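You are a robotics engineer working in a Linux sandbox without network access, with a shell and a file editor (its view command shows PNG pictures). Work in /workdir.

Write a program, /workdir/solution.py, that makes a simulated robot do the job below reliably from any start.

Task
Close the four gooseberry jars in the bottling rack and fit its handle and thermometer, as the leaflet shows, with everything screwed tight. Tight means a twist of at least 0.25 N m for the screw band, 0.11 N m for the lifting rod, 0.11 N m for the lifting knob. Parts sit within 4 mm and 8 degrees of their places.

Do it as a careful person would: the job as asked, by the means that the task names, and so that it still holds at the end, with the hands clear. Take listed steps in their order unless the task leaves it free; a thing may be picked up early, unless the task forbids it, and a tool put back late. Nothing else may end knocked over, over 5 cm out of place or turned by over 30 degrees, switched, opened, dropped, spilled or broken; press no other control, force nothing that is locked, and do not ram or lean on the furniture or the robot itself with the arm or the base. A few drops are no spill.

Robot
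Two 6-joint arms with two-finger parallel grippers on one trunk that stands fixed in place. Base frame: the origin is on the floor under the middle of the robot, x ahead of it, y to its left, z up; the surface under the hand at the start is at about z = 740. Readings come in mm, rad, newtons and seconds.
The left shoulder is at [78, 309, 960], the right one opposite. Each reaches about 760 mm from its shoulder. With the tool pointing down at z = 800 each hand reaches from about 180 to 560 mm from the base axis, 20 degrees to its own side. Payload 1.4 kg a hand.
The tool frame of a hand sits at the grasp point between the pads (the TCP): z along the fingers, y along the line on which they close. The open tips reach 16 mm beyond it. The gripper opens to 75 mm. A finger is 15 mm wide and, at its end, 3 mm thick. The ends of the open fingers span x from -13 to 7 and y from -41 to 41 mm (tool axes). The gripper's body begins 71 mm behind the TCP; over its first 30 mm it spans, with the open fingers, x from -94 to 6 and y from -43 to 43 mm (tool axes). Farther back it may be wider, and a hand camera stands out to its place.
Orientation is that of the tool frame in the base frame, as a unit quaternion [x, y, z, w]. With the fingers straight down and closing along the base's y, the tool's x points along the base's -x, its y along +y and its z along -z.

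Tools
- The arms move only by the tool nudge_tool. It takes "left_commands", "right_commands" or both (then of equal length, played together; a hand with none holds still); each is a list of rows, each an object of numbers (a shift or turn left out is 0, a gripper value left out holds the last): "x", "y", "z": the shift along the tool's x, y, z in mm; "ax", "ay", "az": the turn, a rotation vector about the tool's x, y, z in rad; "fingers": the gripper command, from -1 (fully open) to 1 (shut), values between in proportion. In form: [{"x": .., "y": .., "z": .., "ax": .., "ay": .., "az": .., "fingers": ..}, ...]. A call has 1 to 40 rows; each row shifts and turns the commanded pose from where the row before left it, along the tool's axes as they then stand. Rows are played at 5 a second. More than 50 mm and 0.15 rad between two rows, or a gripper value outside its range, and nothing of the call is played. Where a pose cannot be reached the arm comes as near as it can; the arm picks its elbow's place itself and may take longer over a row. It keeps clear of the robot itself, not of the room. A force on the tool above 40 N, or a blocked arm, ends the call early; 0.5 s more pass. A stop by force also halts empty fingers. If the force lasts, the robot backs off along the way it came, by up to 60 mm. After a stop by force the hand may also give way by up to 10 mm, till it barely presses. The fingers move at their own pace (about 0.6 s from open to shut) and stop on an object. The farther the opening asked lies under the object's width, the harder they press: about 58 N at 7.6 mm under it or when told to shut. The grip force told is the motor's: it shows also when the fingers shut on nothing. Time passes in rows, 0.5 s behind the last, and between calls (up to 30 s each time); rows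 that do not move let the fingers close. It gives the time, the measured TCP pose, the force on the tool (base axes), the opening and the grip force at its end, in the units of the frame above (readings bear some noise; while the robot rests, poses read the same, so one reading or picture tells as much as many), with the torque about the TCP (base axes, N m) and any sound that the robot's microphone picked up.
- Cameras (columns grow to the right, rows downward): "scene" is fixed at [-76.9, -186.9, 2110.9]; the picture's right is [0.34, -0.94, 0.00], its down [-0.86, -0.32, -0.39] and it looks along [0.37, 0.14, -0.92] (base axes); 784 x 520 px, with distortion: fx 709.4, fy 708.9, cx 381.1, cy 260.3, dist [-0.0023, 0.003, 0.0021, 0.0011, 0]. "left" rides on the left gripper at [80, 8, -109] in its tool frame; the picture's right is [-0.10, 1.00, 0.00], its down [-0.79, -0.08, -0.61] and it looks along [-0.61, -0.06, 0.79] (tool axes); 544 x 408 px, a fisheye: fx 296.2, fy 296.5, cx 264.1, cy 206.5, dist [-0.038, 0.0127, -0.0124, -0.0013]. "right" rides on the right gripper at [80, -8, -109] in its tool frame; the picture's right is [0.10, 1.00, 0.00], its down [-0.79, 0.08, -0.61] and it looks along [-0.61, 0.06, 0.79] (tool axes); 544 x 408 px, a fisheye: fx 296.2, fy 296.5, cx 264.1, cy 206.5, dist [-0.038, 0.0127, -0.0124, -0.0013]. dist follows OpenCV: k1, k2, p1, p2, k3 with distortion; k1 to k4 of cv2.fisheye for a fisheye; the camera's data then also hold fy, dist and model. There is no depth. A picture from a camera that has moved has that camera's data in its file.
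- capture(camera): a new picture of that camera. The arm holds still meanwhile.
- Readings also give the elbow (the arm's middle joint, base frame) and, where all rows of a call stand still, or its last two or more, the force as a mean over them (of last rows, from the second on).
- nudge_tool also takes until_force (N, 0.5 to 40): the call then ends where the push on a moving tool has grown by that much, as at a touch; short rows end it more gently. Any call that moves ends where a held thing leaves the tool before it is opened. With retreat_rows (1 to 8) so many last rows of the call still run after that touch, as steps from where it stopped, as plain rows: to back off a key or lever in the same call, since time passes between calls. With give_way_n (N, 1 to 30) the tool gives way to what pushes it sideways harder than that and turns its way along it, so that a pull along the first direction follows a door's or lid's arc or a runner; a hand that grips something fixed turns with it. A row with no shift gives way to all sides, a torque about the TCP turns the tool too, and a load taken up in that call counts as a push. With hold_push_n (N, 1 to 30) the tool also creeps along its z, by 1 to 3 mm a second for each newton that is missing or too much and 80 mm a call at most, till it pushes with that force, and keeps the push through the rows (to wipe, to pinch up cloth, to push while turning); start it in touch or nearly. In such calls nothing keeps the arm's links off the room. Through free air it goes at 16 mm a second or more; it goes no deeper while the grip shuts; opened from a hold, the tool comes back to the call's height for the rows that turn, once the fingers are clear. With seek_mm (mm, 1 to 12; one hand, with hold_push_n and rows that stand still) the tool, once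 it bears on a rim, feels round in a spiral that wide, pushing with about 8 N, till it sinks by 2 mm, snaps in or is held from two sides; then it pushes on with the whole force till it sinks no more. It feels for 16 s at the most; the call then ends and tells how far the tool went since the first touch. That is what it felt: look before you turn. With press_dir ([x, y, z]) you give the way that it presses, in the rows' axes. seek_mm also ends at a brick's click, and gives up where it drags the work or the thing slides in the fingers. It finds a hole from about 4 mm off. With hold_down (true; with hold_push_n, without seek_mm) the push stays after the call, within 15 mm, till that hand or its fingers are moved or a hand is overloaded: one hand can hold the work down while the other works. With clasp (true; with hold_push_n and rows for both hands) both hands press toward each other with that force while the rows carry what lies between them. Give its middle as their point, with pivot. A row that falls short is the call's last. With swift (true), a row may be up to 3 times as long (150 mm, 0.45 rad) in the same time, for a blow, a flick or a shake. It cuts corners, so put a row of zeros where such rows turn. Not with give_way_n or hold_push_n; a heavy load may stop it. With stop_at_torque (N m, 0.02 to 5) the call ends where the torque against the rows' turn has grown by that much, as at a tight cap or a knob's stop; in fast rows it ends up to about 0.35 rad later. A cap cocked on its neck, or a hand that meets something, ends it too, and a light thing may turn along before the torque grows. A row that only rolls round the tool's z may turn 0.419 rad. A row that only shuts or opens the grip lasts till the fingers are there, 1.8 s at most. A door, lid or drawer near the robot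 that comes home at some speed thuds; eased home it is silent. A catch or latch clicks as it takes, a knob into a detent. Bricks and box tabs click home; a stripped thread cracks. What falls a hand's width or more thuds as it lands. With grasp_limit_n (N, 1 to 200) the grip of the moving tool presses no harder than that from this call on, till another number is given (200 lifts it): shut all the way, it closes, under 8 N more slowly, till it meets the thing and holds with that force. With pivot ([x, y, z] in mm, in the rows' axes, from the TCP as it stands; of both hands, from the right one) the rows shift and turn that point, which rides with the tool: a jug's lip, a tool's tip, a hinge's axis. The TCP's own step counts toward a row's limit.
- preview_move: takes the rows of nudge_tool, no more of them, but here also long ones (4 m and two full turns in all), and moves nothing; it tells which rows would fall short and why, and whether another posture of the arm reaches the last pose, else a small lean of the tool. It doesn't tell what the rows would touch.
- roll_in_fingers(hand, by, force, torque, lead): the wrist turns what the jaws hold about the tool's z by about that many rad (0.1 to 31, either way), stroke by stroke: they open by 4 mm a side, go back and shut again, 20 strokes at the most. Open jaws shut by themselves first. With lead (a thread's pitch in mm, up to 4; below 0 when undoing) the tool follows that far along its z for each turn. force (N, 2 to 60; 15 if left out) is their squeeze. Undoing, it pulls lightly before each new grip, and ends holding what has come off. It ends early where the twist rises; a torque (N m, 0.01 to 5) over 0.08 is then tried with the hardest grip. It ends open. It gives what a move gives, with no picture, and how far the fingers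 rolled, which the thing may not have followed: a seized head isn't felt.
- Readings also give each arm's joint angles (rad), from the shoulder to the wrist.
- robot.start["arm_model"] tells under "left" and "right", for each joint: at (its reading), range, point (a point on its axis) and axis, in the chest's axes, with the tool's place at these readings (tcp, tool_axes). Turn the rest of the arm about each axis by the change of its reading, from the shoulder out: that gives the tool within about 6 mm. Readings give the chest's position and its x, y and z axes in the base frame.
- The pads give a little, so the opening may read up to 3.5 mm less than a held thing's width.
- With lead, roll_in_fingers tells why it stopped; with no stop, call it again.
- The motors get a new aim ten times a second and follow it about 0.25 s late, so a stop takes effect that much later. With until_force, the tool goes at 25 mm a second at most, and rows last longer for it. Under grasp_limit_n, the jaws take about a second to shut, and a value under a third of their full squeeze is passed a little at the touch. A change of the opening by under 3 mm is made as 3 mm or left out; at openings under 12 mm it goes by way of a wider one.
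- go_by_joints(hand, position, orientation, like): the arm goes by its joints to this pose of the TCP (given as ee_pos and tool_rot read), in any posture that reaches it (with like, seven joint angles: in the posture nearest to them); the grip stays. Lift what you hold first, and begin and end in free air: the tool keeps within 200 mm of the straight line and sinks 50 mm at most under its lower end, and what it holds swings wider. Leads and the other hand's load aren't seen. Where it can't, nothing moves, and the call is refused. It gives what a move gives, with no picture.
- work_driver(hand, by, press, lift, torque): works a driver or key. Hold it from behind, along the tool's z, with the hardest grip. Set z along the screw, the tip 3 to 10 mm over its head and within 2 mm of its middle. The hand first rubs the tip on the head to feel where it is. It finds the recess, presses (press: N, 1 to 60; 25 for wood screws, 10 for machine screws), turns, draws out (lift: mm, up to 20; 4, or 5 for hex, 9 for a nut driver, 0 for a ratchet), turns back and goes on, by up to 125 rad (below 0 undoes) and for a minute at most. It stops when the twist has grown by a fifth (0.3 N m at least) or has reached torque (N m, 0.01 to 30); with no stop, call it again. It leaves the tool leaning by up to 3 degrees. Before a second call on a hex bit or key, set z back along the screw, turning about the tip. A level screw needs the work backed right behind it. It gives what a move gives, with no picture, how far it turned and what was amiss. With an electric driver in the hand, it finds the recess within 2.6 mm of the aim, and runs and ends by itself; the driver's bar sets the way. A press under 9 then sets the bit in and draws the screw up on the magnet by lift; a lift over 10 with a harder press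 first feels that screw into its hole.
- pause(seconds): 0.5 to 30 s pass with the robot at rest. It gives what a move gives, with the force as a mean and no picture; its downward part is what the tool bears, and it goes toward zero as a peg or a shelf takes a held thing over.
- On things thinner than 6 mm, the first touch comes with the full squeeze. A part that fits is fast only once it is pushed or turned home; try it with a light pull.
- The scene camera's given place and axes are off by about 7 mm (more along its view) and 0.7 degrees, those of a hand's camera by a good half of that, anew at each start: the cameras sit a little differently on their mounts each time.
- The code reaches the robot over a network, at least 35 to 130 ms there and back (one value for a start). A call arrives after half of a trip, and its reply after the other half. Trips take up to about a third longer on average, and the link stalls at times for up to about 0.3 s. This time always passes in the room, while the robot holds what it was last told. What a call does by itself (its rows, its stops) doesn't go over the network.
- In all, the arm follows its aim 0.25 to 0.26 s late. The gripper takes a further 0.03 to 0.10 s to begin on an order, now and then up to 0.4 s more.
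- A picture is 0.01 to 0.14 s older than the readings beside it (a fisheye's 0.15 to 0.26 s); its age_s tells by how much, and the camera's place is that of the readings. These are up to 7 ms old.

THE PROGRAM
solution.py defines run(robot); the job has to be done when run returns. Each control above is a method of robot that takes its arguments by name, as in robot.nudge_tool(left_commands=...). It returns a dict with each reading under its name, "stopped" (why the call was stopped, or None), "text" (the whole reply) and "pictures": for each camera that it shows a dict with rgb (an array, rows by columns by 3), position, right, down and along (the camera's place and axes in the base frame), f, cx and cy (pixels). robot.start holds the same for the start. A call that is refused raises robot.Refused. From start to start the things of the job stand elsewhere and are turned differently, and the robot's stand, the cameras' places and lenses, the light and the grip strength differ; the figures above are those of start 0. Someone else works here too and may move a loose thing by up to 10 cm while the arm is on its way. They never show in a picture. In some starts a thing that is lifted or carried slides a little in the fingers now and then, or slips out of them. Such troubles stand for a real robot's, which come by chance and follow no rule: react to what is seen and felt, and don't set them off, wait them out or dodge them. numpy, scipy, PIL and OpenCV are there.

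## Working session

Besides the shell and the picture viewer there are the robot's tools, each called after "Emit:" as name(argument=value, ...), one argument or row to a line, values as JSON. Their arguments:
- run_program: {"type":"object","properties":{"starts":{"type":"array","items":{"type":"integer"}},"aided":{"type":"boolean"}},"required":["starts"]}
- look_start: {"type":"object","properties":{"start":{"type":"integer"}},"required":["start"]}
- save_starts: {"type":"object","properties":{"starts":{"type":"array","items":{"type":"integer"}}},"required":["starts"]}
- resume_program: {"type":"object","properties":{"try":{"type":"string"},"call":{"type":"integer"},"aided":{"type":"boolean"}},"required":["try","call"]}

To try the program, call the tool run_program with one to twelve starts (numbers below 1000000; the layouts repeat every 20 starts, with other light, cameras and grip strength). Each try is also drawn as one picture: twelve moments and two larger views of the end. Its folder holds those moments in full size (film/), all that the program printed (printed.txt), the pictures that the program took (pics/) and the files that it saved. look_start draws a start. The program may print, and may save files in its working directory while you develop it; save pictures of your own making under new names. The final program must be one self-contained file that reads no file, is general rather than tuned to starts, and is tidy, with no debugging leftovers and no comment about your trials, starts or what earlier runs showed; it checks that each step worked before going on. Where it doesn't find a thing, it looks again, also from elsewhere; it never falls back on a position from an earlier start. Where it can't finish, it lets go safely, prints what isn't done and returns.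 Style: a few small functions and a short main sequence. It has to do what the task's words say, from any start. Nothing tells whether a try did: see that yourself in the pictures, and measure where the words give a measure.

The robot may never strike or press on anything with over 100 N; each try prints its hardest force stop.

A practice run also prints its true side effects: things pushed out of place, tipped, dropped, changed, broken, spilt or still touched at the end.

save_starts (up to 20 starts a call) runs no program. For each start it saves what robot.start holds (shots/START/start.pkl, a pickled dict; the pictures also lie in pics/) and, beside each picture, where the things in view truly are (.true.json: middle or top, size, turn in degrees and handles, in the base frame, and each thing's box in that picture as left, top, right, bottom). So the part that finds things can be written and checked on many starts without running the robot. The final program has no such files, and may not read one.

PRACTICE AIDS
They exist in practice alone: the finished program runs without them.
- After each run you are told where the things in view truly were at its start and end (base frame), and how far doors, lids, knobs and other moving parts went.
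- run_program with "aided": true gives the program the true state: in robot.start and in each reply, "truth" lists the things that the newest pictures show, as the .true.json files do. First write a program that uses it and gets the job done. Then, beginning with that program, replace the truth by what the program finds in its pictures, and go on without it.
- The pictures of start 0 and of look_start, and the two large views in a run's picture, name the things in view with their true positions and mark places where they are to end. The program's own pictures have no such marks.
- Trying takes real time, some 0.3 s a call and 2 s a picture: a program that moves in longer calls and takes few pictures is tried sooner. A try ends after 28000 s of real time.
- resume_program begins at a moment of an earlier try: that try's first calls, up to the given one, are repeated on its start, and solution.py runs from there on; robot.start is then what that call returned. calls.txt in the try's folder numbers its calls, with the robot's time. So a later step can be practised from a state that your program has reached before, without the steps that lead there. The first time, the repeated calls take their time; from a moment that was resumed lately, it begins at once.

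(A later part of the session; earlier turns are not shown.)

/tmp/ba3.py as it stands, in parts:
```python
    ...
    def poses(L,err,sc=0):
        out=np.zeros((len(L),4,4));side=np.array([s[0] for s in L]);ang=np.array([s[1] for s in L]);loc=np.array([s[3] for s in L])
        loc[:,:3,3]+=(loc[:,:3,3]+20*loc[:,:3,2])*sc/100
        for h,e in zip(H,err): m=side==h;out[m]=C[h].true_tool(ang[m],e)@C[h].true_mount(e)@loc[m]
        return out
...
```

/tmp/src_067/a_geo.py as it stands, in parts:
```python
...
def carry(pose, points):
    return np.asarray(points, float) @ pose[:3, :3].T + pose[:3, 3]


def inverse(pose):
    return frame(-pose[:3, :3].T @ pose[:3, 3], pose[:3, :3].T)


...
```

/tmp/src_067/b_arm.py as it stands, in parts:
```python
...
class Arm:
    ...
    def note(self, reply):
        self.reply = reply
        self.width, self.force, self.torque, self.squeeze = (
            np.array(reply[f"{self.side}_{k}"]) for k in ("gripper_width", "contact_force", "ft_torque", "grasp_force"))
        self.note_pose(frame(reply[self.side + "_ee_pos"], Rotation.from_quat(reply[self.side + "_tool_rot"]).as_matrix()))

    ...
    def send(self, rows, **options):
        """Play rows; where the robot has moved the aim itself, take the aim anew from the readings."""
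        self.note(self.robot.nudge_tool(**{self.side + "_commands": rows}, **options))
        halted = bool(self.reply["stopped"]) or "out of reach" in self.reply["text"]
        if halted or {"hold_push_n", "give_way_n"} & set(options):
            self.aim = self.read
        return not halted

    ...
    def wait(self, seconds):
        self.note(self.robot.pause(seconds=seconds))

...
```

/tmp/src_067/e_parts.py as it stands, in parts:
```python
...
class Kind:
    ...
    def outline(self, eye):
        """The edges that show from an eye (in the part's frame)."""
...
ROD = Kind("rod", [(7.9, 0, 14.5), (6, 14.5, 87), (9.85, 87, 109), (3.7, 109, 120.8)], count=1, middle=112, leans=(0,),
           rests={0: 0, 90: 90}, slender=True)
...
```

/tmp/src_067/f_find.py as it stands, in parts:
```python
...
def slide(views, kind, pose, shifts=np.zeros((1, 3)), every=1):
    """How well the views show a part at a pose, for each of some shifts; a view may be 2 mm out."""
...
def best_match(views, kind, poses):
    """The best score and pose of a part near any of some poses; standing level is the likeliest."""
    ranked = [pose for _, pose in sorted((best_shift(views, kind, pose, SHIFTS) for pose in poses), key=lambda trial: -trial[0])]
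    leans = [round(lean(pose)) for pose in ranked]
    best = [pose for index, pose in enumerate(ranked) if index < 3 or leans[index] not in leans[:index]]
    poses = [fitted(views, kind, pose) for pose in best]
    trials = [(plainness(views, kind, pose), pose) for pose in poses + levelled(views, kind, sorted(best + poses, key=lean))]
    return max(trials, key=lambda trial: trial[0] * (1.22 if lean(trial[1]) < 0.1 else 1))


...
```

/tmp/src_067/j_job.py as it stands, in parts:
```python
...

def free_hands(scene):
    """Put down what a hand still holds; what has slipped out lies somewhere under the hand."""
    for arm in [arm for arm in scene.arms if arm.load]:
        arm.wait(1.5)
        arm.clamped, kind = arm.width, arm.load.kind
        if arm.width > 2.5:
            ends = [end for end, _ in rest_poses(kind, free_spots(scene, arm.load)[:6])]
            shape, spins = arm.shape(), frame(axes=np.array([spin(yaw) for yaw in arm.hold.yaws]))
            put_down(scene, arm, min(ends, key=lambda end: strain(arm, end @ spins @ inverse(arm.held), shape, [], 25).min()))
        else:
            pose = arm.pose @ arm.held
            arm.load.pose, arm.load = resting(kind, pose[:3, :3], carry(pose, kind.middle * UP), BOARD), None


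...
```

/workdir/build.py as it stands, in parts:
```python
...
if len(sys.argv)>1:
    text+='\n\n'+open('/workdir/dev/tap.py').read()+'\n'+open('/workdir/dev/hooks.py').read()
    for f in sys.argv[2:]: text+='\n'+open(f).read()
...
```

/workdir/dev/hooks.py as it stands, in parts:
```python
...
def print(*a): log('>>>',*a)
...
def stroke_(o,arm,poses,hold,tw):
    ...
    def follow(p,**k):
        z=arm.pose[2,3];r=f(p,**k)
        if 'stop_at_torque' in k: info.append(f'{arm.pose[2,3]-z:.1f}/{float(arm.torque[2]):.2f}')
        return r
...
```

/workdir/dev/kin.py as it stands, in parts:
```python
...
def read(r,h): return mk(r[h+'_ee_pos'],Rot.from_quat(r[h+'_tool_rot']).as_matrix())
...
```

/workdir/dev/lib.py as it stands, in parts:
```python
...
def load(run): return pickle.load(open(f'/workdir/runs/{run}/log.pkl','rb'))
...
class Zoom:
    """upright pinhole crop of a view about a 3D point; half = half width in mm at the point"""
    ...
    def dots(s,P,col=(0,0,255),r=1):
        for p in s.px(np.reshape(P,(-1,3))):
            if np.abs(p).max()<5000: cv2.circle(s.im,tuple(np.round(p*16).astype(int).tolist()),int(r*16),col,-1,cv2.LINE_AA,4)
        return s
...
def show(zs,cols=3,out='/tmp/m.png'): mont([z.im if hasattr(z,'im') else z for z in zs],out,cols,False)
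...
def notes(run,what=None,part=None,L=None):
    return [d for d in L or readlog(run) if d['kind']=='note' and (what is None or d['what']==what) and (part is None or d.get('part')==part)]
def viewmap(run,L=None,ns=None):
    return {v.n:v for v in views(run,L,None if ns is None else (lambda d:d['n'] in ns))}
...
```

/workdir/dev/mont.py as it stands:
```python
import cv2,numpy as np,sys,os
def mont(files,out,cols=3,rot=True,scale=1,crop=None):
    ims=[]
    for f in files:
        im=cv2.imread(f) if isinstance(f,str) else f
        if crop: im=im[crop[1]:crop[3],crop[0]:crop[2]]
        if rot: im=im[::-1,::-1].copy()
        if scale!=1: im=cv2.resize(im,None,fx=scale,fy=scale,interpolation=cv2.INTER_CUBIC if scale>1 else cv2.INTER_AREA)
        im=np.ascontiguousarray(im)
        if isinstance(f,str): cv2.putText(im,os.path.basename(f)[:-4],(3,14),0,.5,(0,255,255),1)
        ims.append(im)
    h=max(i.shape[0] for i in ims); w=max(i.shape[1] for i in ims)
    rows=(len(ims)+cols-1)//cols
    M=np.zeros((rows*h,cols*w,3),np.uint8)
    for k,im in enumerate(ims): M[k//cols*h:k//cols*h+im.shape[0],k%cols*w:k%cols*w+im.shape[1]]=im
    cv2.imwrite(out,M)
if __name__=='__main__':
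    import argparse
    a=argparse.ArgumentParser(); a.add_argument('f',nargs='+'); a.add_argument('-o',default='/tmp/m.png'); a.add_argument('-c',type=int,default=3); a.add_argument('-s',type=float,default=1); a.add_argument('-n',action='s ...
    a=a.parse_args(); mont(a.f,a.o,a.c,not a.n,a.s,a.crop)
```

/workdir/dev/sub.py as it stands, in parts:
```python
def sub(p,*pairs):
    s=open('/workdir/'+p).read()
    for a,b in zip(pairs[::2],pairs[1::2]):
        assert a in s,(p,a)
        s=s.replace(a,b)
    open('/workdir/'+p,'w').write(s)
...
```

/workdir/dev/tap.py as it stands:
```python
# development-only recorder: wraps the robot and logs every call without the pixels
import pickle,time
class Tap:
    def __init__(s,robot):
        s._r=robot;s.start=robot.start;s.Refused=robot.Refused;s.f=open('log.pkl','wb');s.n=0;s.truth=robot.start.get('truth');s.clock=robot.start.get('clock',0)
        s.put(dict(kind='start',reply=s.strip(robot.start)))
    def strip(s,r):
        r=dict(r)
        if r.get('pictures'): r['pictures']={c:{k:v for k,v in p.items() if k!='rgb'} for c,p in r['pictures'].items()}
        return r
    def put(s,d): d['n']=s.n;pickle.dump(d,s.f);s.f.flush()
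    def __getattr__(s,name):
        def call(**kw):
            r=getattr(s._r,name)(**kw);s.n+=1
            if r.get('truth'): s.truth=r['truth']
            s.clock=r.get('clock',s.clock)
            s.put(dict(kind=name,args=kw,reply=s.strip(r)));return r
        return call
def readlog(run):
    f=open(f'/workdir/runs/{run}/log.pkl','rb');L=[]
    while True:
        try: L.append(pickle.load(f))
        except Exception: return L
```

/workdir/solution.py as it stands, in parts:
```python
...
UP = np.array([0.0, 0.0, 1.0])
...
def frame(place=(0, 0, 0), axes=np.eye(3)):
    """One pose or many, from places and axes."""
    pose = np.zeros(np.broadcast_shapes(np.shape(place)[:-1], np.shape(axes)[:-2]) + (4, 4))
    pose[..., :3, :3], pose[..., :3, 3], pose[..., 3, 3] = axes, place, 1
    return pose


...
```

```bash
cd /workdir && cat dev/lib.py dev/tap.py | head -90; ls runs/067_start71; ls runs/067_start71/pics | sed -n 30,50p | tr '\n' ' '
```

```text
import os
os.environ.setdefault('OMP_NUM_THREADS','1');os.environ.setdefault('OPENBLAS_NUM_THREADS','1')
import glob,pickle,sys,json,time
for _f in sorted(glob.glob('/workdir/src/[a-y]_*.py')): exec(compile(open(_f).read(),_f,'exec'))
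cv2.setNumThreads(1)
np.set_printoptions(precision=2,suppress=True,linewidth=200)
from mont import mont
from tap import Tap,readlog
def load(run): return pickle.load(open(f'/workdir/runs/{run}/log.pkl','rb'))
_look=Arm.look
def _look2(self):
    v=_look(self)
    if isinstance(self.robot,Tap):
        v.n=self.robot.n
        self.robot.put(dict(kind='view',side=self.side,pose=v.pose,tool=v.tool,angles=v.angles,width=float(self.width),errors=self.chain.errors,mount=self.chain.true_mount(),tag=getattr(self.robot,'tag','') if 'tag' in self.robot.__dict__ else ''))
    return v
Arm.look=_look2
def picfiles(run):
    return [f for f in sorted(glob.glob(f'/workdir/runs/{run}/pics/*.png'),key=lambda f:int(os.path.basename(f).split('_')[0])) if not os.path.basename(f).startswith('000')]
def views(run,L=None,only=None):
    L=L or readlog(run);out=[];files=picfiles(run);k=-1;CH={h:Chain(L[0]['reply'],h) for h in('left','right')}
    ncap=sum(d['kind']=='capture' for d in L);files=files[len(files)-ncap:]
    for i,d in enumerate(L):
        if d['kind']=='capture': k+=1;c=d
        if d['kind']=='view' and (only is None or only(d)):
            p=dict(c['reply']['pictures'][d['side']]);assert d['side'] in files[k],(files[k],d['side'])
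            p['rgb']=cv2.imread(files[k])[...,::-1]
            v=View(p,CH[d['side']],d['angles']);v.__dict__.update({k:d[k] for k in('pose','tool','angles','width','errors','tag','n','side','mount')});v.file=files[k];v.raw=p['rgb'];v.truth=c['reply'].get('truth');hide_hand(v,v.width);out.append(v)
    return out
def resumed(robot,run,upto=10**9):
    L=readlog(run);now=robot.start;print('resume keys',[k for k in now if not k.startswith(('left','right'))])
    robot=Tap(robot);robot.start=L[0]['reply'];A={h:Arm(robot,h) for h in('left','right')}
    robot.f.seek(0);robot.f.truncate();robot.put(L[0])
    for d in L:
        if d['n']>upto: break
        if d['kind']=='view': A[d['side']].chain.errors=d['errors']
    r=robot.pause(seconds=.5)
    for a in A.values(): a.note(r);a.aim=a.read
    return robot,A,L
class Zoom:
    """upright pinhole crop of a view about a 3D point; half = half width in mm at the point"""
    def __init__(s,v,point,half=45,size=560,gamma=1,up=UP):
        point=np.asarray(point,float);z=unit(point-v.eye);x=np.cross(z,up)
        if np.linalg.norm(x)<.15: x=-v.pose[:3,0]-z*(z@-v.pose[:3,0])
        x=unit(x);y=np.cross(z,x);s.R=np.c_[x,y,z];s.eye=v.eye;s.f=size/2/half*np.linalg.norm(point-v.eye);s.c=size/2;s.v=v
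        g=np.stack(np.meshgrid(np.arange(size),np.arange(size)),-1)
        px=v.pixels(s.eye+s.rays(g)*100)
        im=cv2.remap(np.ascontiguousarray(v.raw),np.float32(px),None,cv2.INTER_CUBIC)
        if gamma!=1: im=np.uint8(255*(im/255.)**gamma)
        s.im=np.ascontiguousarray(im[...,::-1])
    def rays(s,g):
        g=np.asarray(g,float);return unit(np.concatenate([(g-s.c)/s.f,np.ones(g.shape[:-1]+(1,))],-1))@s.R.T
    def px(s,P):
        l=(np.asarray(P,float)-s.eye)@s.R;return l[...,:2]/l[...,2:]*s.f+s.c
    def dots(s,P,col=(0,0,255),r=1):
        for p in s.px(np.reshape(P,(-1,3))):
            if np.abs(p).max()<5000: cv2.circle(s.im,tuple(np.round(p*16).astype(int).tolist()),int(r*16),col,-1,cv2.LINE_AA,4)
        return s
    def ring(s,pose,r,z,col=(0,0,255),n=36): return s.dots(carry(pose,compass(n)*r+z*UP),col)
    def text(s,t): cv2.putText(s.im,str(t),(3,14),0,.5,(0,0,255),1);return s
def show(zs,cols=3,out='/tmp/m.png'): mont([z.im if hasattr(z,'im') else z for z in zs],out,cols,False)
def tri(eyes,rays):
    A=sum(np.eye(3)-np.outer(r,r) for r in rays);b=sum((np.eye(3)-np.outer(r,r))@e for e,r in zip(eyes,rays));P=np.linalg.solve(A,b)
    return P,[np.linalg.norm(np.cross(P-e,r)) for e,r in zip(eyes,rays)]
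def drawn(v,kind,T,half=40,size=400,gamma=1,centre=None,reach=2):
    z=Zoom(v,carry(T,[0,0,kind.stack[:,1:].mean() if centre is None else centre]),half,size,gamma)
    e=kind.outline(carry(inverse(T),v.eye));e,px,n,w=find_edges(v,T,e,reach);p0=v.pixels(carry(T,e.points));ok=(w>.3)&(np.abs(((px-p0)*n).sum(1))<.8)
    z.dots(carry(T,e.points[ok]),(255,0,0),1.3).dots(carry(T,e.points[~ok]),(0,0,255),1.3);return z
KD={k.name:k for k in KINDS+(POCKET,TUBE,STUD,FLATS,PUCK,HOLDER,LEAFLET)}
def notes(run,what=None,part=None,L=None):
    return [d for d in L or readlog(run) if d['kind']=='note' and (what is None or d['what']==what) and (part is None or d.get('part')==part)]
def viewmap(run,L=None,ns=None):
    return {v.n:v for v in views(run,L,None if ns is None else (lambda d:d['n'] in ns))}
def track(run,side,L=None):
    """list of (n, rows, aim poses, read pose, reply, args) per nudge of that arm"""
    L=L or readlog(run);rd=lambda r:frame(r[side+'_ee_pos'],Rotation.from_quat(r[side+'_tool_rot']).as_matrix());aim=rd(L[0]['reply']);out=[]
    for d in L:
        if d['kind']=='nudge_tool' and side+'_commands' in d['args']:
            aims=[aim]
            for row in d['args'][side+'_commands']:
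                s=[row.get(k,0) for k in ROW_KEYS];aim=aim@frame(s[:3],turn(s[3:]));aims.append(aim)
            r=d['reply'];out.append((d['n'],np.array(aims),rd(r),r,d['args']))
            if r['stopped'] or 'out of reach' in r['text']: aim=rd(r)
    return out
def revive(v):
    if v.rgb is None:
        v.raw=cv2.imread(v.file)[...,::-1];v.rgb=cv2.GaussianBlur(np.float32(v.raw),(0,0),0.6);v.free=np.unpackbits(v.free).reshape(v.rgb.shape[:2]) if v.free.ndim==1 else v.free
    return v
# development-only recorder: wraps the robot and logs every call without the pixels
import pickle,time
calls.txt
film
film.png
log.pkl
pics
printed.txt
solution.py
trace.txt
031_left.png 034_left.json 034_left.png 036_left.json 036_left.png 039_left.json 039_left.png 042_left.json 042_left.png 046_right.json 046_right.png 048_right.json 048_right.png 051_right.json 051_right.png 053_right.json 053_right.png 055_right.json 055_right.png 058_right.json 058_right.png 
```

```bash
cd /workdir && cat > /tmp/a.py <<'EOF'
from lib import *
run='067_start71';L=readlog(run);N=[d for d in notes(run,'load','rod',L)][:3]
V=viewmap(run,L,[d['views'][0] for d in N]);zs=[]
for d in N:
    v=V[d['views'][0]];own=copy.copy(v);own.pose=v.mount;held=d['held']
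    depths=np.arange(0,33,1.);shifts=-np.outer(depths,v.tool[2,:3]*[1,0,1])
    s=slide([own],ROD,held,shifts);print(d['n'],v.width,np.round(s,2))
    sh=-np.outer(depths,held[:3,2]);s2=slide([own],ROD,held,sh);print(np.round(s2,2))
    z=Zoom(v,carry(v.tool@held,[0,0,70]),80,400);e=ROD.outline(carry(inverse(v.tool@held),v.eye));z.dots(carry(v.tool@held,e.points));zs.append(z)
show(zs)
EOF
dev/py /tmp/a.py
```

```text
79 19.0 [ 0.21  0.21  0.17  0.13  0.1   0.06  0.04  0.04  0.03  0.03  0.02  0.01  0.01  0.   -0.01 -0.02 -0.02 -0.02 -0.01 -0.01 -0.01 -0.01 -0.02 -0.02 -0.02 -0.02 -0.04 -0.04 -0.03 -0.02 -0.02 -0.02 -0.02]
[ 0.21  0.21  0.17  0.13  0.1   0.06  0.04  0.04  0.03  0.03  0.02  0.01  0.01  0.   -0.01 -0.02 -0.02 -0.02 -0.01 -0.01 -0.01 -0.01 -0.02 -0.02 -0.02 -0.02 -0.03 -0.04 -0.03 -0.02 -0.02 -0.02 -0.02]
84 6.5 [0.09 0.09 0.07 0.05 0.05 0.05 0.04 0.06 0.07 0.07 0.07 0.06 0.06 0.06 0.06 0.07 0.07 0.08 0.09 0.09 0.09 0.08 0.06 0.04 0.04 0.04 0.04 0.04 0.03 0.03 0.02 0.02 0.02]
[0.09 0.09 0.07 0.05 0.05 0.05 0.04 0.06 0.07 0.07 0.07 0.06 0.06 0.06 0.06 0.07 0.07 0.07 0.09 0.09 0.09 0.08 0.07 0.05 0.04 0.04 0.04 0.04 0.03 0.03 0.02 0.02 0.02]
90 6.5 [0.05 0.05 0.05 0.05 0.05 0.04 0.04 0.04 0.04 0.05 0.05 0.05 0.05 0.05 0.05 0.06 0.06 0.06 0.06 0.07 0.09 0.1  0.1  0.1  0.1  0.09 0.09 0.08 0.08 0.08 0.07 0.06 0.05]
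[0.05 0.05 0.05 0.05 0.05 0.04 0.04 0.04 0.05 0.05 0.05 0.05 0.05 0.05 0.06 0.06 0.06 0.06 0.07 0.09 0.1  0.1  0.1  0.1  0.09 0.08 0.08 0.08 0.07 0.06 0.05 0.05 0.04]
```

View /tmp/m.png

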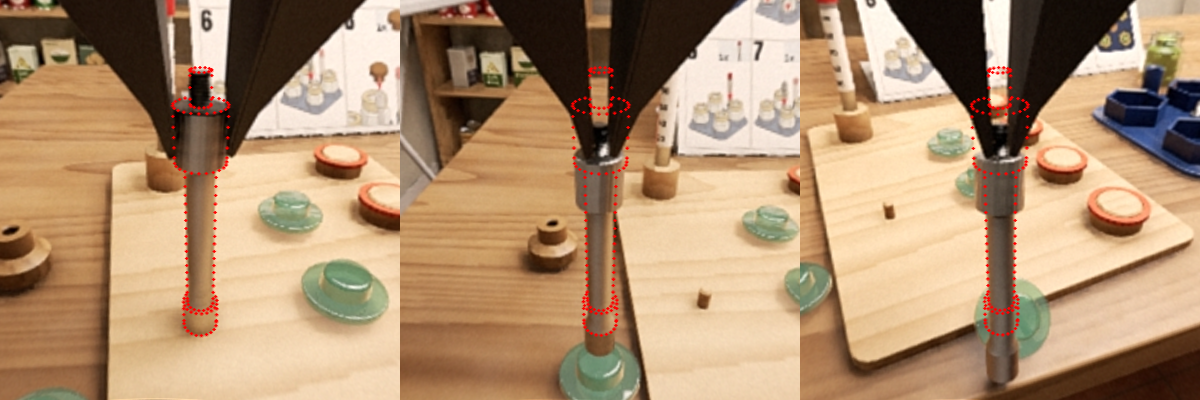

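```bash
cd /workdir && cat > /tmp/e.py <<'EOF'
from sub import *
sub('src/j_job.py','''def free_hands(scene):
    """Put down what a hand still holds; what has slipped out lies somewhere under the hand."""
    for arm in [arm for arm in scene.arms if arm.load]:
        arm.wait(1.5)
        arm.clamped, kind = arm.width, arm.load.kind
        if arm.width > 2.5:
''','''def note_slip(arm):
    """Where the fingers have closed farther, they may have caught the part by a thinner piece higher up."""
    if arm.clamped - arm.width > 3:
        for radius, bottom, top in arm.load.kind.bulk:
            if bottom > arm.hold.height and abs(2 * radius - arm.width) < 2.5:
                arm.held = arm.held @ frame((arm.hold.height - (bottom + top) / 2) * UP)
                break
    arm.clamped = arm.width


def free_hands(scene):
    """Put down what a hand still holds; what has slipped out lies somewhere under the hand."""
    for arm in [arm for arm in scene.arms if arm.load]:
        kind = arm.load.kind
        arm.wait(1.5)
        note_slip(arm)
        if arm.width > 2.5:
''')
sub('src/b_arm.py','''        self.width, self.force, self.torque, self.squeeze = (
            np.array(reply[f"{self.side}_{k}"]) for k in ("gripper_width", "contact_force", "ft_torque", "grasp_force"))
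''','''        self.width, self.force = reply[self.side + "_gripper_width"], np.array(reply[self.side + "_contact_force"])
''','''        if halted or {"hold_push_n", "give_way_n"} & set(options):
''','''        if halted:
''')
sub('dev/hooks.py',"float(arm.torque[2])","float(arm.reply[arm.side+'_ft_torque'][2])")
EOF
dev/py /tmp/e.py; python build.py; cat > /tmp/unused.py <<'EOF'
import ast,re,collections
src=open('/workdir/solution.py').read();t=ast.parse(src)
names=collections.Counter(re.findall(r'[A-Za-z_]\w*',src))
defs=set()
for n in ast.walk(t):
    if isinstance(n,(ast.FunctionDef,ast.ClassDef)): defs.add(n.name)
    if isinstance(n,ast.Name) and isinstance(n.ctx,ast.Store): defs.add(n.id)
    if isinstance(n,ast.Attribute) and isinstance(n.ctx,ast.Store): defs.add(n.attr)
print('once:',[d for d in defs if names[d]==1])
# attributes stored but never loaded
st={n.attr for n in ast.walk(t) if isinstance(n,ast.Attribute) and isinstance(n.ctx,ast.Store)};ld={n.attr for n in ast.walk(t) if isinstance(n,ast.Attribute) and isinstance(n.ctx,ast.Load)}
print('attr never read',st-ld)
for f in ast.walk(t):
    if isinstance(f,ast.FunctionDef):
        used={n.id for n in ast.walk(f) if isinstance(n,ast.Name) and isinstance(n.ctx,ast.Load)}
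        stored={n.id for n in ast.walk(f) if isinstance(n,ast.Name) and isinstance(n.ctx,ast.Store)}|{a.arg for a in f.args.args}
        u=stored-used-{'_','self'}
        if u: print(f.name,u)
# undefined globals
import builtins,symtable
top={s.get_name() for s in symtable.symtable(src,'x','exec').get_symbols() if s.is_assigned() or s.is_imported() or s.is_namespace()}
def walk(tb):
    for s in tb.get_symbols():
        if s.is_global() and s.get_name() not in top and not hasattr(builtins,s.get_name()): print('undefined',s.get_name(),tb.get_name())
    for c in tb.get_children(): walk(c)
walk(symtable.symtable(src,'x','exec'))
print('max line',max(map(len,src.split('\n'))), 'prints',src.count('print('),'open(',src.count('open('))
EOF
python /tmp/unused.py; grep -n "hold_push_n\|give_way_n\|\.torque\|\.squeeze" solution.py; head -12 solution.py; grep -n "#" solution.py | grep -v -- "-----"
```

```text
2109 lines
once: ['__add__', '__getitem__']
attr never read set()
finger_outline {'eye'}
crowds {'kind'}
undefined self top
max line 142 prints 4 open( 0
import copy
import functools
import itertools

import cv2
import numpy as np
from scipy.ndimage import maximum_filter
from scipy.optimize import least_squares
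from scipy.spatial.transform import Rotation

TABLE = 740.0
BOARD = TABLE + 10
115:STRAIGHT, BENT = 0.48, 0.87  # the elbow's limit, and the angle under which the hand swings on after a move
117:# A chain's errors: joint offsets, the camera's seat, the joints' give under weight, a shift of the whole.
373:# Slices of a finger: z, the x of its slanted edge, its thickness. Its straight edge is at x = 6.
1188:SEARCHES = {  # where to look, how many places to try, and the limits of the tint there
1292:# A ring is pinched by its wall. Its puck fills its hole, so there one fingertip goes under the overhang and lifts it.
1296:HOLDS = {  # the first one serves to fit the part
1663:        doubt = 1 if base.kind is JAR else 2  # glass shows only faintly
1873:        goal = shifted(goal, -0.7 * goal[:3, 1])  # the side away from the fingers has to drop past the lip by itself
```

```bash
cd /workdir && cat > /tmp/e.py <<'EOF'
from sub import *
sub('src/f_find.py','''standing level is the likeliest."""
''','''standing level is the likeliest."""
    if not views:
        return 0, poses[0]
''')
sub('src/a_geo.py','''import copy
''','''"""Closes four gooseberry jars in the bottling rack and fits its thermometer, lifting rod and knob.

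Both arms are first calibrated on the rack with their hand cameras. Each part is then found by its outline, measured from
near by, fitted in the leaflet's order and checked; bands, rod and knob are screwed down till the twist stops the wrist.
Lengths are in mm, poses are 4 x 4 matrices in the base frame.
"""
import copy
''')
EOF
dev/py /tmp/e.py; python build.py; python -c "import solution; print('ok')"; rm -rf __pycache__; cp solution.py /tmp/solution_068.py; cp -r src /tmp/src_068
```

```text
2117 lines
ok
```

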